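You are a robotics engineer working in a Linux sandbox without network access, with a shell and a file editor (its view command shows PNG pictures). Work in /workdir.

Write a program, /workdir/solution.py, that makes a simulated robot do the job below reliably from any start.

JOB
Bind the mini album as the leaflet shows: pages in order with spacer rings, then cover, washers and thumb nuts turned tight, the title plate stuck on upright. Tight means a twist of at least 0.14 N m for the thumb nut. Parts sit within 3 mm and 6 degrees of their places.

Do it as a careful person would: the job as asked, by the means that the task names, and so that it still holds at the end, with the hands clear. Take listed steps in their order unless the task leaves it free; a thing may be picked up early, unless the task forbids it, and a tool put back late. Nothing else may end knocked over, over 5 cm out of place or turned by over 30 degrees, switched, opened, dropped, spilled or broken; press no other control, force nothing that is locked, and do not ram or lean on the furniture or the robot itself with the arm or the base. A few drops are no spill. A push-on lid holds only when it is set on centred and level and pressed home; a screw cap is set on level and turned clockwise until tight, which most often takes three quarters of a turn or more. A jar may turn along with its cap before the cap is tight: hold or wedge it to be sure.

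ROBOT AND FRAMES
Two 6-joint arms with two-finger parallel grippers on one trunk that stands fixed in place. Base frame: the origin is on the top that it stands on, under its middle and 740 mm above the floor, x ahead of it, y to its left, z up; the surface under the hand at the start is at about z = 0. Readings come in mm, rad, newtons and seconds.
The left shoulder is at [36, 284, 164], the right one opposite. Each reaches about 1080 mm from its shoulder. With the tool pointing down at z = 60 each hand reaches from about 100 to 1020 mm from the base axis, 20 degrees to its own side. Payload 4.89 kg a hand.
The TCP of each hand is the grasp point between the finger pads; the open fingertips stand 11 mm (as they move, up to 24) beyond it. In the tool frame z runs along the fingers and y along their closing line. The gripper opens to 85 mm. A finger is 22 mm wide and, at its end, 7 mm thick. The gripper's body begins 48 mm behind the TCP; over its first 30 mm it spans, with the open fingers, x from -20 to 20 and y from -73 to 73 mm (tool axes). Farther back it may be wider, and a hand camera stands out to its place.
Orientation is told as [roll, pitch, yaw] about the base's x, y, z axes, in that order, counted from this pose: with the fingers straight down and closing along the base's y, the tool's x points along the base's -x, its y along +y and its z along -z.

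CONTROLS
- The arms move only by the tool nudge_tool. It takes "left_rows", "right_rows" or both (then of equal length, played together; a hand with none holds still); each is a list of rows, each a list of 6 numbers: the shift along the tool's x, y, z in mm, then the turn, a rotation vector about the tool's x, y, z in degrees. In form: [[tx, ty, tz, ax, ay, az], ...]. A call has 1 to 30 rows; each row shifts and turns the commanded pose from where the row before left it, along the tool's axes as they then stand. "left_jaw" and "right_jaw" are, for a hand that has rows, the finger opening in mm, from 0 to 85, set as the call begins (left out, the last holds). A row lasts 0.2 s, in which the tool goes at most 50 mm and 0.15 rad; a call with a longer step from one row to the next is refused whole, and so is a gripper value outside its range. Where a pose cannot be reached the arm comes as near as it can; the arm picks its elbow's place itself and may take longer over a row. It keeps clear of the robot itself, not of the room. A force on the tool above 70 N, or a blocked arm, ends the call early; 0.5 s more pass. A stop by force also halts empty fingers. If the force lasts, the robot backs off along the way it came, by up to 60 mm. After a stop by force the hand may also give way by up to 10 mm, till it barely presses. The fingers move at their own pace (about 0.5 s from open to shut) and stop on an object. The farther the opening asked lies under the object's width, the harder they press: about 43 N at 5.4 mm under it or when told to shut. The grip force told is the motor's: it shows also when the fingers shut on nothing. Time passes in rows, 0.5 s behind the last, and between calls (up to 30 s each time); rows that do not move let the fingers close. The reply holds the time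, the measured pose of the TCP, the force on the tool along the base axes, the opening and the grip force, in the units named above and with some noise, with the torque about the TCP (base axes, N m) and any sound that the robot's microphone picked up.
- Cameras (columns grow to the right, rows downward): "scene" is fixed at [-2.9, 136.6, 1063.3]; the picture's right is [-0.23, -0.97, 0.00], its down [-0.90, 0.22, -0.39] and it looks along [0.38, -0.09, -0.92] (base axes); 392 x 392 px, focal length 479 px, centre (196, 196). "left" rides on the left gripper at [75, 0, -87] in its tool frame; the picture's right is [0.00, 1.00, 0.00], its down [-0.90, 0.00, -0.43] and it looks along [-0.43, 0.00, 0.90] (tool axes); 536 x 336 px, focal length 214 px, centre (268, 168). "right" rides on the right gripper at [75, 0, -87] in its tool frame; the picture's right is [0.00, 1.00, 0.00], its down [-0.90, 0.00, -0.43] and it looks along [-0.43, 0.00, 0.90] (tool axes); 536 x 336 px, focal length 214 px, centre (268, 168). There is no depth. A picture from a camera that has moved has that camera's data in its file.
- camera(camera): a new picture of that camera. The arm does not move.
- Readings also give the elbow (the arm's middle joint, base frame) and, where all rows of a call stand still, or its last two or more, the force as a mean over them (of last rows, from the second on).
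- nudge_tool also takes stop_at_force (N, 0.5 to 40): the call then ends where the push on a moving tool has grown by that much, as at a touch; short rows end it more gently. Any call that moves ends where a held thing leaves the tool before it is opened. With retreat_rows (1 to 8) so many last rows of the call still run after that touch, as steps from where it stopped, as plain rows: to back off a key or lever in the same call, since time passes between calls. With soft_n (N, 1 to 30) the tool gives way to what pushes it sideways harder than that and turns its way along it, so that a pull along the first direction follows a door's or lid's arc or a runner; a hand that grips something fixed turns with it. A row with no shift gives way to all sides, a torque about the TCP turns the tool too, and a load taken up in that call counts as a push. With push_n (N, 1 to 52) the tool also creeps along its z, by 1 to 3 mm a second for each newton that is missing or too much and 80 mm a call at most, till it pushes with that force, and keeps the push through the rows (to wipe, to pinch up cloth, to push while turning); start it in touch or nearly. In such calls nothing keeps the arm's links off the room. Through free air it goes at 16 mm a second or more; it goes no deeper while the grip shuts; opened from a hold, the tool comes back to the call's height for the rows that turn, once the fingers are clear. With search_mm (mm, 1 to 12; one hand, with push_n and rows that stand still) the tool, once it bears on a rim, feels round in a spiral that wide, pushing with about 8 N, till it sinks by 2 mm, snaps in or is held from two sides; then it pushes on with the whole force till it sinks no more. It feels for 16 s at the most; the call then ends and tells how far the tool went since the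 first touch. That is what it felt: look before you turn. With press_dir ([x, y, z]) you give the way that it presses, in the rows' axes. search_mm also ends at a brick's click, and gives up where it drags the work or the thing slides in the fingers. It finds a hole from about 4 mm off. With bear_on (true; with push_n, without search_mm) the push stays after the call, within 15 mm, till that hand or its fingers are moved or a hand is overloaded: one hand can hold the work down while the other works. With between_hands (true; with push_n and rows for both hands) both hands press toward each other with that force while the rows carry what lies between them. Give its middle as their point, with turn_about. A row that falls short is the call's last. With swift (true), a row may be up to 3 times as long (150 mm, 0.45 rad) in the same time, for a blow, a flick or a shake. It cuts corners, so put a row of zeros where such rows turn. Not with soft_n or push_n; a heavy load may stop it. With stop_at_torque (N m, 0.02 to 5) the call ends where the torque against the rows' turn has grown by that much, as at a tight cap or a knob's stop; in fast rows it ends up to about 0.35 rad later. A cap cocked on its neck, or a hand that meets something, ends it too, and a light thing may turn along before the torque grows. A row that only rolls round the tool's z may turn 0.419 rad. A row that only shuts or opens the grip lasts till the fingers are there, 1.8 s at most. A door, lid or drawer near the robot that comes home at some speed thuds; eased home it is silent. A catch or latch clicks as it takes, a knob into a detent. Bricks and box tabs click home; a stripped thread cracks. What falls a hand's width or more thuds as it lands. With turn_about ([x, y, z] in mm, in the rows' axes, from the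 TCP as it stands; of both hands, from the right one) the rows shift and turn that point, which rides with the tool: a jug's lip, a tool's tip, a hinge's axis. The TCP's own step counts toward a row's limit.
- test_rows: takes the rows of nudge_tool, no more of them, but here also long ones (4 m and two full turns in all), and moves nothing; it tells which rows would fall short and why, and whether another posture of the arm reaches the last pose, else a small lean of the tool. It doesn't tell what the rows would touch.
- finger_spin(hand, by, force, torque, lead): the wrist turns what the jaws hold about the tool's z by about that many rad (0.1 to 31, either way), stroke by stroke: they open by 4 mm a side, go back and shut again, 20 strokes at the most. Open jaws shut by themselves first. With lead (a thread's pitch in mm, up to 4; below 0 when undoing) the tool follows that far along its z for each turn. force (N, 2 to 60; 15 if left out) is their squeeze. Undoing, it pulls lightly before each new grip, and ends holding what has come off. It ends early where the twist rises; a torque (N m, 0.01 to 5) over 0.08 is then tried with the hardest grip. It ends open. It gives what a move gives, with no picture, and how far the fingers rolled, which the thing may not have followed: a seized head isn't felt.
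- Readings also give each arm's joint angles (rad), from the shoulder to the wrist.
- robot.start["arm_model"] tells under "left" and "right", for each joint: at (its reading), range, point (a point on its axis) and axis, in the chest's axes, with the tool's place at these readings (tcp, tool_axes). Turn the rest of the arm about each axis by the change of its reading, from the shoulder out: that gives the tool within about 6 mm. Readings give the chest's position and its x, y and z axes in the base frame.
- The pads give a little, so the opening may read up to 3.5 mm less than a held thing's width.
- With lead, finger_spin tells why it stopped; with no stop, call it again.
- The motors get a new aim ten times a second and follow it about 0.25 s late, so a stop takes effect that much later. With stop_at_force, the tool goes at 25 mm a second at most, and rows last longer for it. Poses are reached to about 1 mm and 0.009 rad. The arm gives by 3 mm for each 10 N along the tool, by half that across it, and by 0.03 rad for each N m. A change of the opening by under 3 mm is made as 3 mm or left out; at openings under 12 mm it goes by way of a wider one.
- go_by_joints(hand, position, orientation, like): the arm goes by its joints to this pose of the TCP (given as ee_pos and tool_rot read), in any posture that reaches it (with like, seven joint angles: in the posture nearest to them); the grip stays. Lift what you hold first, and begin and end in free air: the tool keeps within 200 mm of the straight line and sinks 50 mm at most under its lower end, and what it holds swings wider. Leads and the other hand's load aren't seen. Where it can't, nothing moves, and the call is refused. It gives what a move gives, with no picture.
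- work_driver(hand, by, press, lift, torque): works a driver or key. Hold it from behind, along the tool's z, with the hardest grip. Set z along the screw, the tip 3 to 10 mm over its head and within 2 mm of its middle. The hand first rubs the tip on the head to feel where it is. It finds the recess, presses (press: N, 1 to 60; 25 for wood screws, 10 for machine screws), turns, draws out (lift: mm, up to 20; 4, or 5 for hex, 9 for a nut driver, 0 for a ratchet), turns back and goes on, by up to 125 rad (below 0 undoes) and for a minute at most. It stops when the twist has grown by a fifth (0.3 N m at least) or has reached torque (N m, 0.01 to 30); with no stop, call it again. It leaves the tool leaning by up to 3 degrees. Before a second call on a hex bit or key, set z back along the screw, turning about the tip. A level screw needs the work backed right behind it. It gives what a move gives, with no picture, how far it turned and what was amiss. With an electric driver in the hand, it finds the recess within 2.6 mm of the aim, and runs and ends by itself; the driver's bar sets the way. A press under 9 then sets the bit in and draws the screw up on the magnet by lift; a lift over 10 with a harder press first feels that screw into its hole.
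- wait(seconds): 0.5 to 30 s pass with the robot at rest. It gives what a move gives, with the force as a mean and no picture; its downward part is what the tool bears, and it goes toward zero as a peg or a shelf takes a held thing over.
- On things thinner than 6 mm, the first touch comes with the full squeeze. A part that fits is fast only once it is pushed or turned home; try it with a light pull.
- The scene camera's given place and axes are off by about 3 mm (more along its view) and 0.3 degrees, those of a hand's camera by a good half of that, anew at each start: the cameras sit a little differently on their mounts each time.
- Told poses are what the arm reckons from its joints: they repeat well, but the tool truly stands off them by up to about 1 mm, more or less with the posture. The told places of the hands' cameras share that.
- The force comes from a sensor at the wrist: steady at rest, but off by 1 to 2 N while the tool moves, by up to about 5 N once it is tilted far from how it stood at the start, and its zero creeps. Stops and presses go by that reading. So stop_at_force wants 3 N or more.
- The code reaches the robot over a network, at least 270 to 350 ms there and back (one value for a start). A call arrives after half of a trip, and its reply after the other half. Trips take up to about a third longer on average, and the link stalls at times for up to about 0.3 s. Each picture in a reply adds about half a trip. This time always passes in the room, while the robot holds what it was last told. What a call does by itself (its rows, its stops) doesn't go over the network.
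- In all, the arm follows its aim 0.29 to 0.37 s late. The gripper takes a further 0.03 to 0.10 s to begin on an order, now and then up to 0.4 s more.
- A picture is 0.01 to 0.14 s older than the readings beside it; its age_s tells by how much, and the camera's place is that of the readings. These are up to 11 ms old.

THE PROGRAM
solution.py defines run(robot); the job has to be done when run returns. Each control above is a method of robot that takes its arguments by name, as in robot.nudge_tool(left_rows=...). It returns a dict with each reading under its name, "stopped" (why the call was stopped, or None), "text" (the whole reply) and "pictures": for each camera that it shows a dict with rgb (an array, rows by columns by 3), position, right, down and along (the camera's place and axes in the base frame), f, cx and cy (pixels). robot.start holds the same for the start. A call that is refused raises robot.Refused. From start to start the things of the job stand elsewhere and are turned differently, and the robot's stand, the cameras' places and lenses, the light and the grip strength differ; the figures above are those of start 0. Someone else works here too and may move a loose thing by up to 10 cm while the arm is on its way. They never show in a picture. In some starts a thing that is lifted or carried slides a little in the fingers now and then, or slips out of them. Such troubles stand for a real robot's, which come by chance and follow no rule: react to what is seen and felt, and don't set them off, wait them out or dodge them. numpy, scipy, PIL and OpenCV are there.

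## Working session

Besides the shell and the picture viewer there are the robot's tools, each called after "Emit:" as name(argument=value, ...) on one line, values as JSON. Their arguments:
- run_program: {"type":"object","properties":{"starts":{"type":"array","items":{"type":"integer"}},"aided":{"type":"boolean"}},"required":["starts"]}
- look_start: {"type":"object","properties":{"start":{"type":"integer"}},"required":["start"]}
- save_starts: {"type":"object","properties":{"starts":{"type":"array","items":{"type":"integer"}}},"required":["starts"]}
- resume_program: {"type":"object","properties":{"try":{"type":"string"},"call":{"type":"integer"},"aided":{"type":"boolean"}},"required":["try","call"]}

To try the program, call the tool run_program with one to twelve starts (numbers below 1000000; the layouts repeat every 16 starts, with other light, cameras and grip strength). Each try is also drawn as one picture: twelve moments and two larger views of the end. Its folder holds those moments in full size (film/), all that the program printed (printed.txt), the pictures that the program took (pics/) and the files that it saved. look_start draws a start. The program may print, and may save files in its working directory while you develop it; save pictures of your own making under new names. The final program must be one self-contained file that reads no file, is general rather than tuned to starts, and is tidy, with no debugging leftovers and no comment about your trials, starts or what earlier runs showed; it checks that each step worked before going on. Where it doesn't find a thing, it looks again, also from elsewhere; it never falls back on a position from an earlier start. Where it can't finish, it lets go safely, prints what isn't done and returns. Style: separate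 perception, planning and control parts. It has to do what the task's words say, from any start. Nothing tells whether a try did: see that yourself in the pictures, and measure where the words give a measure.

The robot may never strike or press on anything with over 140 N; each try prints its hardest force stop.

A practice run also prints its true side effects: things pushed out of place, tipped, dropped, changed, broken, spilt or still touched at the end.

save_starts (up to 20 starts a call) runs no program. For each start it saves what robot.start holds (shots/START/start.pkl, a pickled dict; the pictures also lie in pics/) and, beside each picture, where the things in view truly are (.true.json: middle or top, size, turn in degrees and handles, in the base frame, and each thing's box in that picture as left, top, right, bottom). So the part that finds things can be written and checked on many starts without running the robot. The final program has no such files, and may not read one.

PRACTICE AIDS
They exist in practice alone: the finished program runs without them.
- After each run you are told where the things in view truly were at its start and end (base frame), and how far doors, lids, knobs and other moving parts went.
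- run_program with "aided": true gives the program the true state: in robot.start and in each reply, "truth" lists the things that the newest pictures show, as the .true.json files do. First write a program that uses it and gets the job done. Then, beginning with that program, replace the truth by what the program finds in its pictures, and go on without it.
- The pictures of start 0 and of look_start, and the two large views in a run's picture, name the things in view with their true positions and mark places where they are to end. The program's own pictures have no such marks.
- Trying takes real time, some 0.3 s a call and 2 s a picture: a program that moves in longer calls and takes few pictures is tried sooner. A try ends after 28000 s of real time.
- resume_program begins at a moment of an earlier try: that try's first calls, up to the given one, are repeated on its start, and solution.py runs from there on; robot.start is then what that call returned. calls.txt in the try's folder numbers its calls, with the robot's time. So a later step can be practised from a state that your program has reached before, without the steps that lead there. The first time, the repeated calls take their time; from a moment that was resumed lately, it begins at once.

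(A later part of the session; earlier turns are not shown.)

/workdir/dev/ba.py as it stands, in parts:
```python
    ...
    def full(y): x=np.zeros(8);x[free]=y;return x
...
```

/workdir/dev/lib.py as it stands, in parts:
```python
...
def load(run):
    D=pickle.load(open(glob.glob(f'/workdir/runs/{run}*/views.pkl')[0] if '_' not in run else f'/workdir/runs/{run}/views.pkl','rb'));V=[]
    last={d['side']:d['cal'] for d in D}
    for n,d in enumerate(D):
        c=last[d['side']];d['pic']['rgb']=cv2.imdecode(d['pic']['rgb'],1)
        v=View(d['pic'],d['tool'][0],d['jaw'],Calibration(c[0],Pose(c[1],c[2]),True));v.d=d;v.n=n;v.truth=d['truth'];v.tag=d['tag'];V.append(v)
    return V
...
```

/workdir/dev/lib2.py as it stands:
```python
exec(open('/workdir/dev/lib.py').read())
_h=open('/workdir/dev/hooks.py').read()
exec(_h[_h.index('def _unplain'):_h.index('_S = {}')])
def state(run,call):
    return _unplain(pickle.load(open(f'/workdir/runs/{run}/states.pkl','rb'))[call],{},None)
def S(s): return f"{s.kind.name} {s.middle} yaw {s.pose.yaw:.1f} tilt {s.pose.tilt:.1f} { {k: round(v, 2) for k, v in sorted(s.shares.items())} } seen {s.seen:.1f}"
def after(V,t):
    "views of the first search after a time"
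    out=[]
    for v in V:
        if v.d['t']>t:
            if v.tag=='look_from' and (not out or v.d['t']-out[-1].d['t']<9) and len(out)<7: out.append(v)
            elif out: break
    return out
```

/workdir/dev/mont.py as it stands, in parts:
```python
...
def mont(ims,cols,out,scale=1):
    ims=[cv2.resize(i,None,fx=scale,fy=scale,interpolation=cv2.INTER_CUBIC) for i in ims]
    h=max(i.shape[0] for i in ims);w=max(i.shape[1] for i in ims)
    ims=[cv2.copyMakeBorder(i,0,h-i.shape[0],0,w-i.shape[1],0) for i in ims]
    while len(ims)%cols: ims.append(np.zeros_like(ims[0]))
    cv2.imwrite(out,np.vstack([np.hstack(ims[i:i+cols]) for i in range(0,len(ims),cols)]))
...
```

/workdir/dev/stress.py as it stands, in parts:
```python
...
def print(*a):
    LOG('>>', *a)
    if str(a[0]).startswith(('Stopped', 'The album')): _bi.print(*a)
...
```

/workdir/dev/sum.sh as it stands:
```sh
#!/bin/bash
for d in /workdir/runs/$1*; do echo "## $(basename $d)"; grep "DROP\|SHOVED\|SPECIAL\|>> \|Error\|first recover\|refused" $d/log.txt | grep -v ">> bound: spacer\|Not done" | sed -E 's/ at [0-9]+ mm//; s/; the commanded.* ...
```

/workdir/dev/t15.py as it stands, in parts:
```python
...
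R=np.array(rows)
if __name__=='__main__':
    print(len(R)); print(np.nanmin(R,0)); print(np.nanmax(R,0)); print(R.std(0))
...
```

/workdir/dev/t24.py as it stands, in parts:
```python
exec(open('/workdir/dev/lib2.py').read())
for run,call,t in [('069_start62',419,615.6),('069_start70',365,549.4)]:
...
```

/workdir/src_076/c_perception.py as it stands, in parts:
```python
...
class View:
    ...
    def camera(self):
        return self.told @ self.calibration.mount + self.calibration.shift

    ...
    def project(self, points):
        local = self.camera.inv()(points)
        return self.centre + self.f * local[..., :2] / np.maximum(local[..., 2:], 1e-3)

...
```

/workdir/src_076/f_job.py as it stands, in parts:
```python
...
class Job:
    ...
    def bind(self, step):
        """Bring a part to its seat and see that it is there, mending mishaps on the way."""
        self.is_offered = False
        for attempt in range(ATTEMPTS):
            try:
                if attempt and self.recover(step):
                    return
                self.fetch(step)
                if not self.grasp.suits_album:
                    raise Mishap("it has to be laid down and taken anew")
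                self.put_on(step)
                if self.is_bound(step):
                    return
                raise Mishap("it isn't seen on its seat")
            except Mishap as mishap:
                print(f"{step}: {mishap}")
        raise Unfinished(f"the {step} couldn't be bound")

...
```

```bash
cd /workdir && dev/sum.sh 077 120 | sed -E 's/(orange|green|yellow|purple) page: //; s/it has to be laid down and taken anew/relay/' | grep -v "bound:"
```

```text
## 077_start1060
[ 111.5] DROP orange page [-40.02 -53.58   8.  ] [([323.0, -67.0, 19.0], -113.0, 6)]
[ 320.3] DROP green page [-29.16 -32.59  38.  ] [([327.0, -46.0, 21.0], -92.0, 16)]
[ 396.0] DROP green page [  2.68 -26.39  38.  ] [([388.0, -28.0, 60.0], -83.0, 35)]
[ 611.0] DROP yellow page [ 18.75 -52.44  38.  ] [([364.0, -93.0, 31.0], -65.0, 19)]
[ 688.5] DROP yellow page [-56.69   8.51  38.  ] [([305.0, -10.0, 15.0], -98.0, 3)]
[ 758.6] DROP yellow page [-42.84  -7.54   8.  ] [([330.0, -24.0, 28.0], -100.0, 28)]
[ 848.1] >> it isn't where it was seen
[1022.9] DROP purple page [-16.12  20.21   8.  ] [([298.0, 7.0, 13.0], -94.0, 180)]
[1087.5]    SPECIAL CrossGrasp 86 -55 43.0
[1087.5] >> relay
[1177.1] DROP purple page [ 49.73 -55.35   8.  ] [([417.0, -74.0, 29.0], -109.0, 37)]
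[1310.6]    SHOVED [451.63  -6.77  33.4 ] [425.44 -81.3   33.4 ]
[1344.7] >> neither hand could get at it
[1392.7] DROP purple page [ 34.98 -49.12   8.  ] [([446.0, -55.0, 13.0], -92.0, 180)]
[1457.5]    SPECIAL CrossGrasp -92 -55 -43.0
[1457.5] >> relay
[1464.4] >> the left arm stopped: stopped in row 4 (left hand): the held thing left the tool
[1524.9]    SPECIAL CrossGrasp -92 -55 -43.0
[1524.9] >> relay
[1526.5] >> Stopped: there is no place to set down the purple page
[1526.5] >> Stopped: there is no place to set down the purple page
## 077_start1061
[ 121.3] DROP orange page [ 40.27 -32.88  38.  ] [([360.0, 60.0, 31.0], -60.0, 36)]
[ 187.8] >> relay
[ 459.2] DROP green page [-7.2  25.15  8.  ] [([317.0, 115.0, 46.0], -69.0, 47)]
[ 545.3] DROP green page [ 48.26 -40.78  38.  ] [([381.0, 47.0, 21.0], -80.0, 157)]
[ 616.5] >> the fingers didn't close on it
[ 683.2] >> the fingers didn't close on it
[ 749.2] >> the fingers didn't close on it
[ 815.4] >> the fingers didn't close on it
[ 882.6] >> the fingers didn't close on it
[ 949.5] >> the fingers didn't close on it
[1016.5] >> the fingers didn't close on it
[1082.5] >> the fingers didn't close on it
[1149.1] >> the fingers didn't close on it
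[1149.1] >> Stopped: the green page couldn't be bound
## 077_start1062
[ 123.6] DROP orange page [-20.06   3.65  38.  ] [([367.0, 47.0, 43.0], -69.0, 25)]
[ 187.6] >> relay
[ 403.1] DROP green page [ 31.21 -17.83  38.  ] [([332.0, 21.0, 16.0], -90.0, 158)]
[ 473.7] >> the fingers didn't close on it
[ 544.9] >> the fingers didn't close on it
[ 615.1] >> the fingers didn't close on it
[ 685.3] >> the fingers didn't close on it
[ 755.1] >> the fingers didn't close on it
[ 826.0] >> the fingers didn't close on it
[ 896.3] >> the fingers didn't close on it
[ 967.0] >> the fingers didn't close on it
[1037.9] >> the fingers didn't close on it
[1037.9] >> Stopped: the green page couldn't be bound
## 077_start1063
[ 110.6] DROP orange page [46.74 30.42 38.  ] [([428.0, 7.0, 16.0], -114.0, 3)]
[ 164.7] >> the fingers met something on their way down
[ 214.5] >> the fingers met something on their way down
[ 266.1] >> the fingers met something on their way down
[ 316.1] >> the fingers met something on their way down
[ 366.1] >> the fingers met something on their way down
[ 416.2] >> the fingers met something on their way down
[ 466.7] >> the fingers met something on their way down
[ 517.0] >> the fingers met something on their way down
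[ 567.2] >> the fingers met something on their way down
[ 567.2] >> Stopped: the orange page couldn't be bound
## 077_start1064
[ 108.9] DROP orange page [-18.64  59.81  38.  ] [([286.0, 146.0, 17.0], -76.0, 4)]
[ 383.2] DROP green page [48.01 64.44  8.  ] [([377.0, 152.0, 20.0], -95.0, 5)]
[ 463.6] DROP green page [-56.07  27.53   8.  ] [([255.0, 117.0, 15.0], -106.0, 4)]
[ 693.5] DROP yellow page [ 28.64 -50.07   8.  ] [([341.0, 26.0, 59.0], -97.0, 53)]
[ 922.0] >> the fingers met something on their way down
[1160.1] >> Stopped: no loose yellow page is to be seen
## 077_start1065
[ 124.4] DROP orange page [-45.86   8.32  38.  ] [([283.0, 45.0, 17.0], -70.0, 5)]
[ 440.0] DROP green page [  9.58 -17.9   38.  ] [([276.0, -17.0, 15.0], -84.0, 165)]
[ 527.1]    SPECIAL CrossGrasp -84 -55 -43.0
[ 527.1] >> relay
[ 617.2] DROP green page [ 15.54 -47.15   8.  ] [([289.0, -34.0, 16.0], -49.0, 160)]
[ 691.3] >> the fingers didn't close on it
[ 762.9] >> the fingers didn't close on it
[ 836.1] >> the fingers didn't close on it
[ 908.8] >> the fingers didn't close on it
[ 982.3] >> the fingers didn't close on it
[1054.9] >> the fingers didn't close on it
[1127.9] >> the fingers didn't close on it
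[1200.4] >> the fingers didn't close on it
[1275.2] >> the fingers didn't close on it
[1275.2] >> Stopped: the green page couldn't be bound
## 077_start1066
[ 103.4] DROP orange page [24.2  55.37 38.  ] [([332.0, 150.0, 16.0], -103.0, 159)]
[ 170.6] >> the fingers didn't close on it
[ 237.5] >> the fingers didn't close on it
[ 305.1] >> the fingers didn't close on it
[ 372.0] >> the fingers didn't close on it
[ 439.2] >> the fingers didn't close on it
[ 508.0] >> the fingers didn't close on it
[ 574.5] >> the fingers didn't close on it
[ 641.6] >> the fingers didn't close on it
[ 708.3] >> the fingers didn't close on it
[ 708.3] >> Stopped: the orange page couldn't be bound
## 077_start1067
[ 116.1] DROP orange page [-43.83   7.56  38.  ] [([283.0, 44.0, 17.0], -81.0, 6)]
[ 201.5] >> it isn't where it was seen
[ 228.7] >> the fingers didn't close on it
[ 288.4] >> the fingers didn't close on it
[ 599.3] DROP green page [-42.38 -17.35   8.  ] [([288.0, 17.0, 24.0], -105.0, 17)]
[ 691.2] DROP green page [15.17 71.55  8.  ] [([339.0, 116.0, 49.0], -88.0, 38)]
[ 989.7] >> Stopped: no loose green page is to be seen
## 077_start1068
[ 106.8] DROP orange page [-32.17  62.51   8.  ] [([294.0, 144.0, 19.0], -97.0, 8)]
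[ 374.8] DROP green page [-55.4   70.77   8.  ] [([256.0, 159.0, 15.0], -84.0, 4)]
[ 455.8] DROP green page [-19.68  38.79   8.  ] [([285.0, 116.0, 23.0], -84.0, 19)]
[ 675.4] DROP yellow page [ 7.41 20.51  8.  ] [([323.0, 106.0, 58.0], -71.0, 46)]
[ 745.7] DROP yellow page [-33.19 -63.64  38.  ] [([263.0, 19.0, 16.0], -82.0, 4)]
[ 813.4] DROP yellow page [ 25.19 -61.84  38.  ] [([345.0, 17.0, 54.0], -79.0, 45)]
[1072.5] >> the fingers met something on their way down
[1199.7] >> the fingers met something on their way down
[1399.0] >> the fingers met something on their way down
[1600.2] >> the fingers met something on their way down
[1734.9] >> the fingers met something on their way down
[1979.7] >> Stopped: no loose yellow page is to be seen
## 077_start1069
[ 105.3] DROP orange page [-30.98  31.42   8.  ] [([327.0, 15.0, 17.0], -108.0, 5)]
[ 333.4] DROP green page [ 9.84 20.3   8.  ] [([366.0, -3.0, 48.0], -90.0, 53)]
[ 408.2] DROP green page [-58.75  13.98  38.  ] [([319.0, -10.0, 22.0], -112.0, 18)]
[ 625.2] DROP yellow page [-23.9   20.95   8.  ] [([325.0, 6.0, 25.0], -85.0, 27)]
[ 700.2] DROP yellow page [-38.42  65.94   8.  ] [([320.0, 54.0, 22.0], -89.0, 19)]
[ 775.9] DROP yellow page [-59.38  35.97   8.  ] [([301.0, 21.0, 15.0], -108.0, 3)]
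[ 997.4] DROP purple page [  7.77 -65.58   8.  ] [([384.0, -91.0, 51.0], -116.0, 41)]
[1196.6] DROP purple page [ -0.44 -54.36   8.  ] [([339.0, -94.0, 28.0], -56.0, 38)]
[1281.3] DROP purple page [-18.72 -55.64   8.  ] [([330.0, -82.0, 28.0], -74.0, 37)]
[1494.9] DROP cover [-19.82 -37.    38.  ] [([291.0, -50.0, 10.0], -86.0, 180)]
[1559.0]    SPECIAL CrossGrasp -86 -55 -43.0
[1559.0] >> cover: relay
[1560.6] >> Stopped: there is no place to set down the cover
[1560.6] >> Stopped: there is no place to set down the cover
## 077_start1070
[ 107.2] DROP orange page [-29.81  14.76   8.  ] [([296.0, 103.0, 17.0], -68.0, 0)]
[ 379.1] DROP green page [-6.44  9.37  8.  ] [([292.0, 108.0, 24.0], -96.0, 24)]
[ 466.9] DROP green page [ -5.26 -61.08   8.  ] [([298.0, 23.0, 24.0], -72.0, 23)]
[ 671.7] >> the left arm stopped: stopped in row 4 (left hand): the held thing left the tool
[ 737.7] DROP yellow page [23.95 17.22 38.  ] []
[ 808.2] DROP yellow page [-45.8   74.64   8.  ] [([277.0, 160.0, 23.0], -92.0, 21)]
[1057.7] DROP purple page [ 16.21 -41.93   8.  ] [([307.0, 11.0, 37.0], -52.0, 25)]
[1131.4] DROP purple page [-18.35   5.72  38.  ] [([275.0, 85.0, 30.0], -83.0, 44)]
[1195.7] >> the left arm stopped: stopped in row 9 (left hand): the held thing left the tool
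[1256.4] >> relay
[1328.2] >> the left arm stopped: stopped in row 4 (left hand): the held thing left the tool
[1455.0] >> spacer ring on the left post: relay
[1589.1] >> spacer ring on the right post: relay
[1599.0] >> spacer ring on the right post: the right arm stopped: stopped in row 11 (right hand): the held thing left th
[1707.5] >> cover: the left arm stopped: stopped in row 5 (left hand): the held thing left the tool
[1764.9] >> cover: the left arm stopped: stopped in row 9 (left hand): the held thing left the tool
[1852.7] >> Stopped: test over
## 077_start1071
[ 131.2] DROP orange page [-49.08  71.41  38.  ] [([307.0, 155.0, 15.0], -86.0, 4)]
[ 418.1] DROP green page [47.72 58.12  8.  ] [([422.0, 141.0, 24.0], -65.0, 10)]
[ 491.5] >> the fingers met something on their way down
[ 734.8] >> Stopped: no loose green page is to be seen
```

```bash
cd /workdir && cat > dev/win.sh <<'EOF'
#!/bin/bash
# win.sh RUN t0 t1 [cols]
awk -v a=$2 -v b=$3 '{t=substr($0,2,6)+0; if (t>=a && t<=b) print}' /workdir/runs/$1/log.txt | grep -v "seated\|weigh" | sed -E "s/stock .*(\('[a-z ]*', [^()]*\))\] missing/stock last \1 missing/" | cut -c1-${4:-210}
EOF
cat > dev/fwin.sh <<'EOF'
#!/bin/bash
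awk -v a=$2 -v b=$3 '$2+0>=a && $2+0<=b' /workdir/runs/$1/full.txt | sed -E 's/ nudge_//; s/left_//; s/right_//' | cut -c1-${4:-170}
EOF
chmod +x dev/*.sh; dev/win.sh 077_start1066 140 175; dev/fwin.sh 077_start1066 158 176; dev/win.sh 077_start1062 440 475;  dev/fwin.sh 077_start1062 462 476; echo; dev/win.sh 077_start1063 140 166; dev/fwin.sh 077_start1063 155 166
```

```text
[ 140.4] stock last ('page', 331, 150, 15, 1.0, 159) missing []
[ 148.0] == bind call 106 orange page at 12 mm
[ 152.1]    again #30 orange page [331.48 151.25  14.42] yaw -12.8 tilt 159 {'hole': 1.0, 'outline': 1.0} seen 1.0 moved [-0.07  0.4  -0.74] [('page', [332.0, 150.0, 16.0], -103.0, 159)]
[ 155.1]    again #31 orange page [331.4  151.    15.03] yaw -12.7 tilt 160 {'hole': 1.0, 'outline': 1.0} seen 2.0 moved [-0.08 -0.26  0.61] [('page', [332.0, 150.0, 16.0], -103.0, 159)]
[ 170.6] >> orange page at 12 mm: the fingers didn't close on it
[ 170.6] == recover call 120 orange page at 12 mm
113 160.8 l 10 {'stop_at_force': 5} [335.5, 219.8, 41.1] [-0.574, 0.871, 0.888] [1.7, -1.1, 0.2] 64.4 0.0 []
114 162.5 l 3 {'jaw': 47.0} [335.4, 219.8, 41.1] [-0.574, 0.871, 0.888] [1.6, -1.0, -0.1] 47.3 0.0 []
115 163.6 l 1 {} [335.4, 219.8, 41.1] [-0.574, 0.871, 0.888] [1.3, -0.9, -0.1] 47.3 0.0 []
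116 165.1 l 3 {'jaw': 44.0} [335.4, 219.8, 41.0] [-0.574, 0.871, 0.888] [1.9, -0.8, -0.2] 44.5 0.0 []
117 166.2 l 1 {} [335.4, 219.8, 41.0] [-0.574, 0.871, 0.888] [1.6, -1.2, -0.2] 44.5 0.1 []
118 167.7 l 3 {'jaw': 41.0} [335.4, 219.8, 41.0] [-0.574, 0.871, 0.888] [1.8, -0.8, -0.1] 41.2 0.0 []
119 168.9 l 1 {} [335.4, 219.8, 41.0] [-0.574, 0.871, 0.888] [1.8, -1.1, 0.0] 41.2 0.1 []
120 170.6 l 3 {'jaw': 64.0} [335.4, 219.8, 41.0] [-0.574, 0.871, 0.888] [1.5, -0.9, -0.3] 64.4 0.0 []
121 172.1 l 3 {} [335.4, 219.8, 41.0] [-0.574, 0.871, 0.888] [1.7, -1.1, -0.3] 64.4 0.2 []
122 173.6 l 3 {'jaw': 61.0} [335.4, 219.8, 40.9] [-0.574, 0.871, 0.888] [2.0, -1.0, -0.2] 61.3 0.1 []
123 174.9 l 2 {} [335.1, 240.4, 54.5] [-0.574, 0.871, 0.888] [1.2, -1.5, -1.0] 61.3 0.0 []
[ 442.1] stock last ('page', 331, 21, 17, 1.0, 156) missing []
[ 449.2] == bind call 272 green page at 23 mm
[ 454.7]    again #68 green page [331.18  21.34  16.18] yaw 0.5 tilt 157 {'hole': 1.0, 'outline': 1.0} seen 1.0 moved [ 0.09 -0.13 -1.02] [('page', [332.0, 21.0, 16.0], -90.0, 158)]
[ 457.8]    again #69 green page [331.35  21.45  16.93] yaw 0.5 tilt 157 {'hole': 1.0, 'outline': 1.0} seen 2.0 moved [0.17 0.11 0.75] [('page', [332.0, 21.0, 16.0], -90.0, 158)]
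[ 473.7] >> green page at 23 mm: the fingers didn't close on it
[ 473.7] == recover call 288 green page at 23 mm
281 463.5 l 10 {'stop_at_force': 5} [319.9, -36.3, 42.7] [0.508, 0.663, -1.225] [-1.2, 2.0, 1.4] 64.0 0.1 []
282 465.2 l 3 {'jaw': 47.0} [319.9, -36.3, 42.7] [0.508, 0.663, -1.225] [-1.0, 2.1, 1.5] 46.8 0.1 []
283 466.4 l 1 {} [319.9, -36.3, 42.8] [0.508, 0.663, -1.225] [-1.2, 1.9, 1.6] 46.8 0.0 []
284 468.0 l 3 {'jaw': 44.0} [319.8, -36.4, 43.0] [0.508, 0.663, -1.225] [-1.3, 2.2, 1.3] 44.0 0.1 []
285 469.2 l 1 {} [319.9, -36.4, 43.0] [0.508, 0.663, -1.225] [-1.2, 2.1, 1.2] 44.0 0.1 []
286 470.7 l 3 {'jaw': 41.0} [319.6, -36.7, 43.1] [0.506, 0.665, -1.227] [-0.7, 1.6, 1.3] 40.8 0.4 []
287 471.9 l 1 {} [319.7, -36.7, 43.2] [0.506, 0.663, -1.227] [-0.6, 2.0, 1.4] 40.8 0.0 []
288 473.7 l 3 {'jaw': 64.0} [319.7, -36.7, 43.2] [0.506, 0.663, -1.227] [-0.5, 1.7, 1.2] 64.0 0.0 []
289 475.3 l 3 {} [319.7, -36.7, 43.2] [0.506, 0.663, -1.227] [-0.6, 1.5, 1.1] 64.0 0.0 []

[ 150.3] stock last ('page', 428, 6, 15, 0.92, 0) missing []
[ 154.2] == bind call 105 orange page at 12 mm
[ 158.3]    again #30 orange page [428.55   6.93  14.85] yaw -24.1 tilt 0 {'hole': 1.0, 'outline': 1.0, 'photo': 1.0} seen 1.0 moved [ 0.05  0.29 -0.38] [('page', [428.0, 7.0, 16.0], -114.0, 3)]
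[ 160.6]    again #31 orange page [428.78   7.11  14.79] yaw -24.1 tilt 0 {'hole': 1.0, 'outline': 0.93, 'photo': 0.97} seen 1.8 moved [ 0.23  0.18 -0.06] [('page', [428.0, 7.0, 16.0], -114.0, 3)]
[ 164.7] >> orange page at 12 mm: the fingers met something on their way down
[ 164.7] == recover call 112 orange page at 12 mm
107 158.3 l 10 {'jaw': 35.0} [441.2, 50.5, 133.7] [-0.003, -0.002, 1.154] [-0.4, 0.1, -0.1] 35.2 0.1 []
109 160.6 l 4 {'jaw': 35.0} [422.9, 9.2, 73.5] [-0.003, -0.002, 1.152] [-0.5, 0.4, 0.1] 35.2 0.2 []
111 162.8 l 3 {} [423.8, 9.9, 57.4] [-0.003, -0.002, 1.152] [-0.5, 0.5, 0.1] 35.2 0.1 []
112 164.7 l 10 {'stop_at_force': 5} [424.1, 10.0, 53.7] [-0.002, -0.002, 1.152] [0.3, -0.6, 0.7] 35.2 0.1 ['stopped in row 5 (left hand): the force on the tool changed by
```

```bash
cd /workdir && dev/win.sh 077_start1071 418 540; dev/fwin.sh 077_start1071 480 505; echo; dev/win.sh 077_start1064 693 1170 | grep -v "shift"; dev/fwin.sh 077_start1064 910 935
```

```text
[ 418.1] DROP green page at 23 mm [47.72 58.12  8.  ] [([422.0, 141.0, 24.0], -65.0, 10)]
[ 418.1] == recover call 246 green page at 23 mm
[ 459.4] stock last ('page', 423, 140, 23, 0.95, 10) missing []
[ 466.1] == bind call 278 green page at 23 mm
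[ 484.8]    again #70 green page [422.59 140.93  24.75] yaw 25.3 tilt 11 {'hole': 1.0, 'outline': 0.95, 'photo': 1.0} seen 0.9 moved [-0.44  0.34  1.57] [('page', [422.0, 141.0, 24.0], -65.0, 10)]
[ 487.2]    again #71 green page [422.57 141.26  24.02] yaw 25.2 tilt 10 {'hole': 1.0, 'outline': 0.94, 'photo': 1.0} seen 1.7 moved [-0.02  0.34 -0.72] [('page', [422.0, 141.0, 24.0], -65.0, 10)]
[ 491.5] >> green page at 23 mm: the fingers met something on their way down
[ 491.5] == recover call 292 green page at 23 mm
[ 528.2] stock last ('ring', 184, 275, 7, 0.62, 48) missing ['green page']
284 480.3 l 5 {'jaw': 70.0} [419.9, 57.0, 121.9] [-0.002, 0.0, 0.005] [-0.3, -0.1, -0.9] 70.6 0.0 []
287 484.8 l 11 {'jaw': 35.0} [442.2, 51.7, 128.6] [0.131, 0.134, -1.126] [-0.9, -0.9, -0.4] 35.5 0.1 []
289 487.2 l 4 {'jaw': 35.0} [427.0, 102.1, 77.3] [0.115, 0.145, -1.127] [-0.6, -0.6, 0.2] 35.5 0.0 []
291 489.6 l 4 {} [403.1, 158.3, 70.2] [0.12, 0.131, -1.128] [1.1, -0.7, 2.8] 35.9 0.0 []
292 491.5 l 10 {'stop_at_force': 5} [403.9, 158.8, 67.1] [0.12, 0.131, -1.128] [0.3, -0.1, 1.8] 35.5 0.2 ['stopped in row 5 (left hand): the force on the tool changed by 
293 493.1 l 3 {} [403.3, 158.4, 67.4] [0.122, 0.132, -1.128] [0.9, 0.0, 1.3] 35.5 0.0 []
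294 494.8 l 3 {'jaw': 32.0} [403.6, 158.3, 67.3] [0.12, 0.131, -1.126] [0.9, -0.2, 2.4] 31.6 0.1 []
295 496.2 l 2 {} [401.6, 153.6, 91.4] [0.122, 0.131, -1.128] [-0.6, 0.2, -0.7] 31.6 0.1 []
297 498.0 l 2 {} [401.2, 153.8, 121.3] [0.122, 0.131, -1.128] [0.2, -0.4, -0.6] 31.6 0.0 []
298 501.3 l 11 {} [353.9, 84.2, 170.0] [0.005, 0.0, 0.004] [0.2, 0.3, -0.6] 31.6 0.1 []
300 505.0 l 11 {'jaw': 85.0} [406.3, 142.7, 172.9] [0.002, -0.175, -1.225] [-0.5, -0.1, -1.0] 85.0 0.1 []

[ 693.5] DROP yellow page at 34 mm [ 28.64 -50.07   8.  ] [([341.0, 26.0, 59.0], -97.0, 53)]
[ 693.5] == recover call 434 yellow page at 34 mm
[ 731.0] stock last ('ring', 89, -3, 2, 0.84, 0) missing ['yellow page']
[ 826.2] stock last ('ring', 89, -3, 2, 0.84, 0) missing ['yellow page']
[ 844.8] == bind call 528 yellow page at 34 mm
[ 898.3] stock last ('page', 361, 29, 34, 0.6, 59) missing []
[ 914.6]    again #143 yellow page [361.13  29.6   33.06] yaw 5.0 tilt 61 {'hole': 0.62, 'outline': 0.71, 'photo': 0.87} seen 1.0 moved [ 0.11  0.32 -1.22] [('page', [361.0, 28.0, 35.0], -86.0, 61)]
[ 916.4]    again #144 yellow page [361.4   29.53  33.55] yaw 4.9 tilt 61 {'hole': 0.61, 'outline': 0.69, 'photo': 0.83} seen 1.7 moved [ 0.27 -0.07  0.5 ] [('page', [361.0, 28.0, 35.0], -86.0, 61)]
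[ 922.0] >> yellow page at 34 mm: the fingers met something on their way down
[ 922.0] == recover call 582 yellow page at 34 mm
[ 958.9] stock last ('ring', 89, -3, 2, 0.84, 0) missing ['yellow page']
[1019.7] stock last ('ring', 89, -3, 2, 0.84, 0) missing ['yellow page']
[1092.7] stock last ('ring', 89, -3, 2, 0.84, 0) missing ['yellow page']
[1160.1] stock last ('ring', 89, -3, 2, 0.84, 0) missing ['yellow page']
[1160.1] >> Stopped: no loose yellow page is to be seen
577 914.6 l 13 {'jaw': 13.9} [421.2, 34.3, 133.3] [-0.006, 0.003, -1.494] [-0.4, 0.1, 0.1] 13.6 0.0 []
579 916.4 l 2 {'jaw': 13.9} [390.8, 33.0, 132.6] [-0.002, 0.002, -1.493] [1.6, 0.0, -0.1] 13.6 0.1 []
581 919.0 l 6 {} [330.3, 28.2, 82.5] [0.503, -0.033, -1.485] [0.1, -0.1, -0.2] 13.6 0.1 []
582 922.0 l 10 {'stop_at_force': 5} [337.7, 28.9, 69.2] [0.503, -0.033, -1.483] [0.1, 0.3, 1.4] 13.6 0.1 ['stopped in row 10 (left hand): the force on the tool changed by
583 923.6 l 3 {} [337.7, 28.9, 69.3] [0.503, -0.033, -1.485] [-0.4, 0.3, 1.0] 13.6 0.0 []
584 925.1 l 3 {'jaw': 10.9} [337.1, 28.4, 69.2] [0.503, -0.033, -1.485] [-0.5, -0.1, 0.2] 10.4 0.0 []
585 926.5 l 2 {} [324.8, 28.3, 90.8] [0.503, -0.033, -1.485] [0.1, 0.7, -0.3] 10.4 0.1 []
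587 928.1 l 2 {} [325.1, 28.5, 121.7] [0.503, -0.033, -1.485] [0.2, 0.3, -0.7] 10.4 0.1 []
588 931.9 l 14 {} [304.4, 85.5, 170.0] [0.0, 0.003, -0.004] [0.8, -0.4, -0.2] 10.4 0.0 []
```

```bash
cd /workdir && cat dev/crop2.py; python dev/crop2.py 077_start1063 428 7 20 110 30 31 24 26 && cp view/show.png view/a.png; python dev/crop2.py 077_start1071 400 120 25 130 70 71 72 74 && cp view/show.png view/b.png
```

```text
# usage: crop2.py RUN x y z half n n n ...  -> bigger crops
exec(open('/workdir/dev/lib.py').read())
V=load(sys.argv[1]);p=np.array(list(map(float,sys.argv[2:5])));half=float(sys.argv[5]);ims=[]
for n in map(int,sys.argv[6:]):
    v=V[n]
    c=v.project(p);s=half*v.f/np.linalg.norm(v.camera.p-p);k=200/s
    im=cv2.warpAffine(v.rgb[...,::-1],np.array([[k,0,200-k*c[0]],[0,k,200-k*c[1]]]),(400,400),flags=cv2.INTER_CUBIC)
    im=np.uint8(255*(im/255.)**0.7)
    cv2.putText(im,f"{n} d{np.linalg.norm(v.camera.p-p):.0f}",(2,12),0,0.4,(255,255,255),1);ims.append(im)
mont(ims[:8],4,'/workdir/view/show.png',1.0)
```

View /workdir/view/a.png

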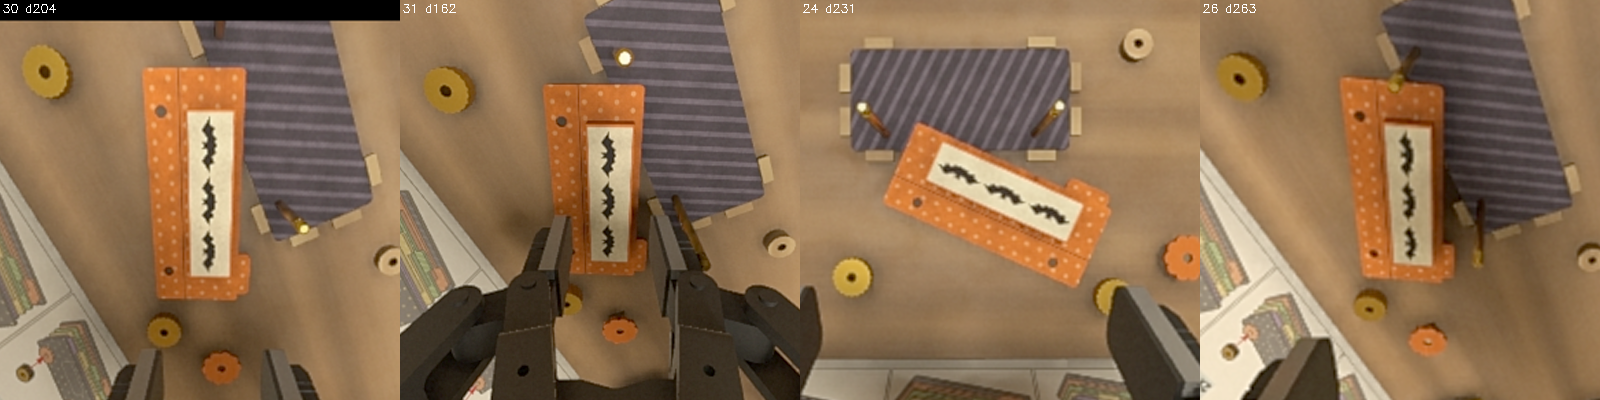

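View /workdir/view/b.png

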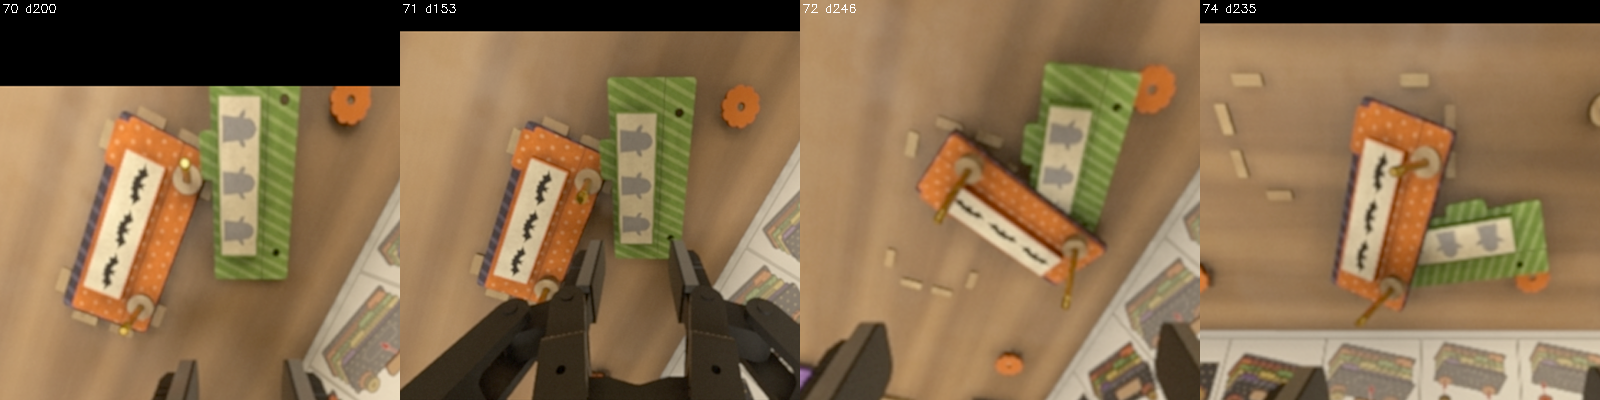

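```bash
cd /workdir && cat > dev/near.py <<'EOF'
# near.py RUN t [x y z half]: crops of the first search after a time
exec(open('/workdir/dev/lib2.py').read())
def row(run,t,p,half=100,pick=None):
    V=after(load(run),t);ims=[]
    for v in (V if pick is None else [V[i] for i in pick if i<len(V)]):
        c=v.project(np.array(p,float));s=half*v.f/np.linalg.norm(v.camera.p-p);k=150/s
        im=cv2.warpAffine(v.rgb[...,::-1],np.array([[k,0,150-k*c[0]],[0,k,150-k*c[1]]]),(300,300),flags=cv2.INTER_CUBIC)
        im=np.uint8(255*(im/255.)**0.7);cv2.putText(im,f"{run[-4:]} {v.n}",(2,12),0,0.4,(255,255,255),1);ims.append(im)
    return (ims+[ims[0]*0]*5)[:5]
if __name__=='__main__':
    ims=[]
    for a in sys.argv[1:]:
        run,t,x,y,z=a.split(',');ims+=row(run,float(t),[float(x),float(y),float(z)],pick=(0,2,3,5,6))
    mont(ims,5,'/workdir/view/show.png',1.0)
EOF
python dev/near.py 077_start1064,694,341,26,50 077_start1067,692,339,116,49 077_start1068,814,345,17,50 077_start1069,998,384,-91,50; dev/win.sh 077_start1067 691 990 170| grep -v shift | head -20;  dev/win.sh 077_start1068 813 1250 170| grep -v shift | head -40
```

```text
[ 691.2] DROP green page at 23 mm [15.17 71.55  8.  ] [([339.0, 116.0, 49.0], -88.0, 38)]
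[ 691.2] == recover call 435 green page at 23 mm
[ 731.1] stock last (' nut', 139, 101, 13, 0.76, 0) missing ['green page']
[ 743.6]    touch to 49.6 l p[340.   76.5  95.5] aim[339.84  76.95  95.5 ] yaw 0.7 F[0.2, 0.1, 1.3] Tz 0.0 w 12.1 g 0.2
[ 748.7]    push 2.5 l p[340.3  76.7  94.5] aim[339.84  76.95  93.88] yaw 0.6 F[-0.3, 1.0, 3.0] Tz -0.01 w 12.4 g 0.8
[ 750.2]    touch to 49.6 l p[340.5  76.9  94.5] aim[339.84  76.95  94.5 ] yaw 0.7 F[-0.2, 1.1, 1.5] Tz -0.01 w 12.4 g 0.4
[ 755.2]    push 2.5 l p[340.6  77.1  94.2] aim[339.84  76.95  93.58] yaw 0.7 F[0.0, 1.2, 2.9] Tz -0.02 w 12.4 g 0.4
[ 756.8]    touch to 49.6 l p[340.3  77.3  94.4] aim[339.84  76.95  94.4 ] yaw 0.7 F[-0.2, 0.5, 1.1] Tz 0.0 w 12.4 g 0.5
[ 761.8]    push 2.5 l p[340.5  76.9  94.4] aim[339.84  76.95  93.78] yaw 0.7 F[0.2, 1.6, 2.8] Tz -0.02 w 12.4 g 0.8
[ 849.3] stock last (' nut', 139, 101, 13, 0.76, 0) missing ['green page']
[ 866.9] == bind call 535 green page at 23 mm
[ 924.1] stock last (' nut', 139, 101, 13, 0.76, 0) missing ['green page']
[ 989.7] stock last (' nut', 139, 101, 13, 0.76, 0) missing ['green page']
[ 989.7] >> Stopped: no loose green page is to be seen
[ 813.4] DROP yellow page at 34 mm [ 25.19 -61.84  38.  ] [([345.0, 17.0, 54.0], -79.0, 45)]
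[ 813.4] == recover call 523 yellow page at 34 mm
[ 851.5] stock last ('over', 421, -169, 18, 0.88, 0) missing ['yellow page']
[ 878.7]    touch to 60.2 l p[341.2  42.4  95.4] aim[340.85  42.77  95.4 ] yaw 0.5 F[0.5, 0.0, -0.5] Tz 0.0 w 12.4 g 0.1
[ 883.6]    push 2.5 l p[341.4  42.5  94.8] aim[340.85  42.77  94.17] yaw 0.5 F[-0.5, -2.0, 1.5] Tz -0.03 w 12.8 g 1.7
[ 885.1]    touch to 60.2 l p[341.3  42.5  95. ] aim[340.85  42.77  95.  ] yaw 0.5 F[-0.2, -0.4, 0.2] Tz -0.02 w 12.4 g 0.4
[ 890.0]    push 2.5 l p[341.2  42.5  94.9] aim[340.85  42.77  94.28] yaw 0.5 F[0.2, -0.9, 1.6] Tz -0.03 w 12.4 g 0.0
[ 891.4]    touch to 60.2 l p[341.2  42.4  94.9] aim[340.85  42.77  94.9 ] yaw 0.5 F[0.0, -0.9, 0.5] Tz -0.02 w 12.4 g 1.1
[ 896.3]    push 2.5 l p[341.   42.6  94.7] aim[340.85  42.77  94.08] yaw 0.5 F[-0.3, -2.5, 1.7] Tz 0.0 w 12.8 g 1.5
[ 964.0] stock last ('over', 421, -169, 18, 0.88, 0) missing ['yellow page']
[ 986.0] == bind call 622 yellow page at 34 mm
[1041.1] stock last ('page', 385, 2, 40, 0.69, 147) missing []
[1064.5]    again #167 yellow page [385.32   2.45  39.79] yaw 11.0 tilt 146 {'hole': 1.0, 'outline': 0.56} seen 1.0 moved [ 0.04 -0.28 -0.31] []
[1067.6]    again #168 yellow page [385.02   3.08  38.22] yaw 11.1 tilt 147 {'hole': 1.0, 'outline': 0.56} seen 2.0 moved [-0.29  0.63 -1.57] []
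[1072.5] >> yellow page at 34 mm: the fingers met something on their way down
[1072.5] == recover call 676 yellow page at 34 mm
[1107.9] stock last ('over', 421, -169, 18, 0.88, 0) missing ['yellow page']
[1166.4] stock last ('page', 385, 2, 39, 0.71, 147) missing []
[1192.0]    again #192 yellow page [385.49   2.34  39.91] yaw 11.1 tilt 146 {'hole': 0.92, 'outline': 0.58} seen 1.0 moved [ 0.03 -0.17  0.34] []
[1195.0]    again #193 yellow page [385.51   2.59  39.12] yaw 11.1 tilt 147 {'hole': 0.94, 'outline': 0.6} seen 2.0 moved [ 0.01  0.25 -0.79] []
[1199.7] >> yellow page at 34 mm: the fingers met something on their way down
[1199.7] == recover call 759 yellow page at 34 mm
[1234.9] stock last ('over', 421, -169, 18, 0.88, 0) missing ['yellow page']
```

View /workdir/view/show.png

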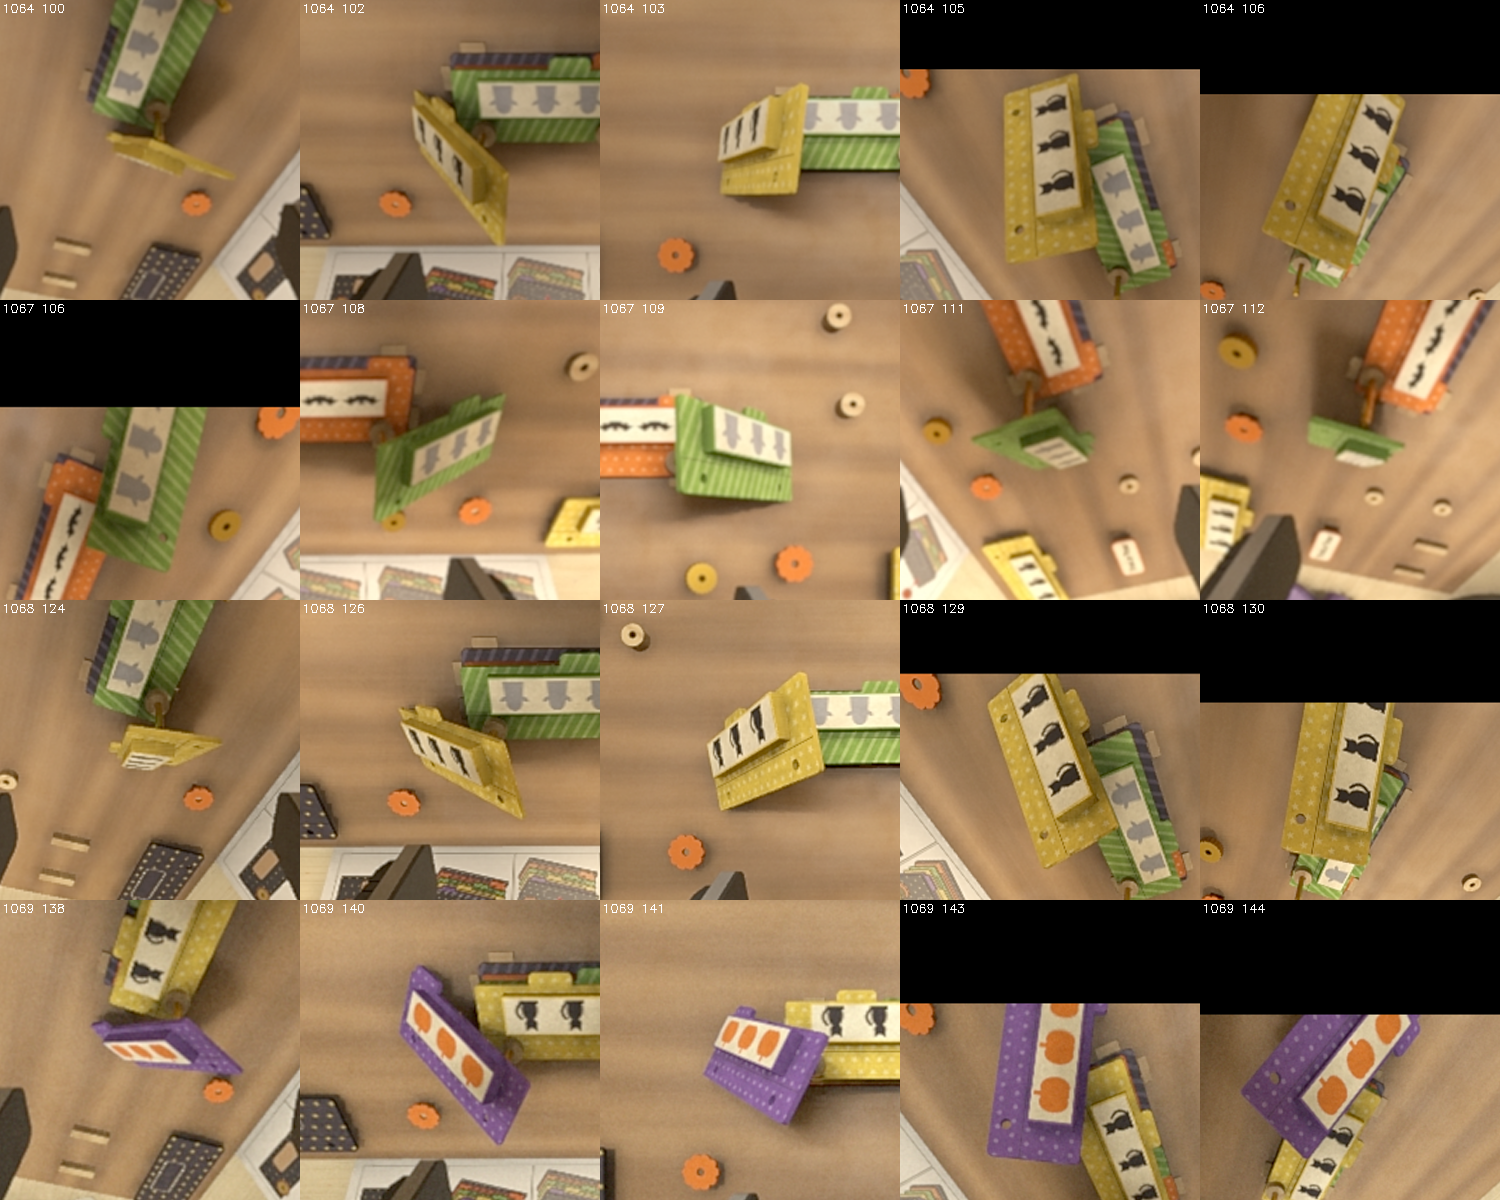

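```bash
cd /workdir && python -c "import cv2;print(cv2.__version__, hasattr(cv2,'approxPolyN'))"; grep -n " test " runs/077_start1060/full.txt | tail -16 | cut -c1-230 | awk 'NR%3==1'; grep -n " test " runs/077_start1069/full.txt | tail -12 | cut -c1-230| awk 'NR%3==1'; dev/win.sh 077_start1060 1450 1530 | grep -v stock | cut -c1-200; dev/win.sh 077_start1069 1540 1570 | cut -c1-200
```

```text
4.12.0 True
556:943 test left left hand would fall short: row 4, 5, 6, 7, 8 (row 4: the arm would meet the robot's body; short by 41.0 mm and 0.0 rad; another posture of the arm reaches the last pose)
559:946 test left left hand would fall short: row 3, 4, 5, 6, 7, 8 (row 3: the arm would meet the robot's body; short by 20.0 mm and 0.192 rad; another posture of the arm reaches the last pose)
562:949 test left left hand would fall short: row 3, 4, 5, 6, 7, 8 (row 3: the arm would meet the robot's body; short by 7.0 mm and 0.07 rad; another posture of the arm reaches the last pose)
565:952 test left left hand would fall short: row 7 (row 7: the arm would meet the robot's body; short by 4.0 mm and 0.0 rad; another posture of the arm reaches the last pose)
568:955 test left left hand would fall short: row 4, 5, 6, 7, 8 (row 4: the arm would meet the robot's body; short by 41.0 mm and 0.0 rad; another posture of the arm reaches the last pose)
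571:958 test left left hand would fall short: row 3, 4, 5, 6, 7, 8 (row 3: the arm would meet the robot's body; short by 20.0 mm and 0.192 rad; another posture of the arm reaches the last pose)
581:946 test left left hand would fall short: row 4, 5, 6, 7 (row 4: the arm would meet the robot's body; short by 4.0 mm and 0.0 rad; another posture of the arm reaches the last pose)
584:949 test left left hand would fall short: row 6 (row 6: the arm would meet the robot's body; short by 8.0 mm and 0.0 rad; another posture of the arm reaches the last pose)
587:952 test left left hand would fall short: row 3, 4, 5, 6, 7 (row 3: the arm would meet the robot's body; short by 13.0 mm and 0.244 rad; another posture of the arm reaches the last pose)
590:955 test left left hand would fall short: row 4, 5, 6, 7, 8 (row 4: the arm would meet the robot's body; short by 52.0 mm and 0.0 rad; another posture of the arm reaches the last pose)
[1457.5]    took purple page shift -43.0 l p[ 442.4 -108.2   31. ] aim[ 442.15 -107.93   30.97] yaw -91.8 F[-0.5, 2.6, 1.8] Tz -0.12 w 56.0 g 24.2 want [ 442.15 -107.93   30.97]
[1457.5]    SPECIAL CrossGrasp -92 -55 -43.0
[1457.5] >> purple page at 44 mm: it has to be laid down and taken anew
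[1457.5] == recover call 887 purple page at 44 mm
[1464.4]    text l p[ 442.7 -108.1  161.8] aim[ 442.15 -107.93   30.97] yaw -92.0 F[-0.1, 2.5, 1.0] Tz -0.07 w 48.0 g 0.0 ['stopped in row 4 (left hand): the held thing left the tool; the commanded po
[1464.4] >> purple page at 44 mm: the left arm stopped: stopped in row 4 (left hand): the held thing left the tool; the commanded pose is now the measured one
[1464.4] == recover call 895 purple page at 44 mm
[1513.0]    again #224 purple page [444.99 -57.55  13.87] yaw -1.8 tilt 180 {'hole': 1.0, 'outline': 1.0} seen 1.0 moved [-0.03  0.3   0.54] [('page', [446.0, -58.0, 13.0], -92.0, 180)]
[1516.1]    again #225 purple page [444.97 -57.74  13.19] yaw -1.8 tilt 180 {'hole': 1.0, 'outline': 1.0} seen 2.0 moved [-0.02 -0.19 -0.68] [('page', [446.0, -58.0, 13.0], -92.0, 180)]
[1524.9]    took purple page shift -43.0 l p[ 442.1 -111.5   30.3] aim[ 441.84 -111.13   30.39] yaw -92.0 F[-0.7, 2.7, 2.2] Tz -0.13 w 56.0 g 23.3 want [ 441.84 -111.13   30.39]
[1524.9]    SPECIAL CrossGrasp -92 -55 -43.0
[1524.9] >> purple page at 44 mm: it has to be laid down and taken anew
[1524.9] == recover call 933 purple page at 44 mm
[1526.5] >> Stopped: there is no place to set down the purple page
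[1526.5] >> Stopped: there is no place to set down the purple page
[1526.5] >> Not done: purple page at 44 mm; spacer ring on the left post at 47 mm; spacer ring on the right post at 47 mm; cover at 55 mm; washer on the left post at 59 mm; washer on the right post at
[1526.5] end, cpu 78.004014385
[1543.4]    again #217 cover [290.6  -49.76   9.43] yaw 3.8 tilt 179 {'hole': 1.0, 'outline': 1.0} seen 1.0 moved [-0.06 -0.04  0.39] [('over', [291.0, -50.0, 10.0], -86.0, 180)]
[1546.7]    again #218 cover [290.64 -49.94   9.02] yaw 3.8 tilt 179 {'hole': 1.0, 'outline': 1.0} seen 2.0 moved [ 0.04 -0.18 -0.41] [('over', [291.0, -50.0, 10.0], -86.0, 180)]
[1554.5]    touch to 22.3 l p[ 293.8 -114.7   26.8] aim[ 293.62 -114.91   26.8 ] yaw -86.2 F[-0.4, -1.4, 3.0] Tz -0.05 w 64.4 g 0.2
[1559.0]    took cover shift -43.0 l p[ 293.3 -117.1   27.9] aim[ 293.66 -116.87   28.07] yaw -86.2 F[-1.2, -1.7, 2.2] Tz -0.11 w 57.0 g 24.4 want [ 293.62 -114.91   30.25]
[1559.0]    SPECIAL CrossGrasp -86 -55 -43.0
[1559.0] >> cover at 55 mm: it has to be laid down and taken anew
[1559.0] == recover call 932 cover at 55 mm
[1560.6] >> Stopped: there is no place to set down the cover
[1560.6] >> Stopped: there is no place to set down the cover
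[1560.6] >> Not done: cover at 55 mm; washer on the left post at 59 mm; washer on the right post at 59 mm; thumb nut on the left post at 62 mm; thumb nut on the right post at 62 mm; title plate at 59 
[1560.6] end, cpu 88.660039368
```

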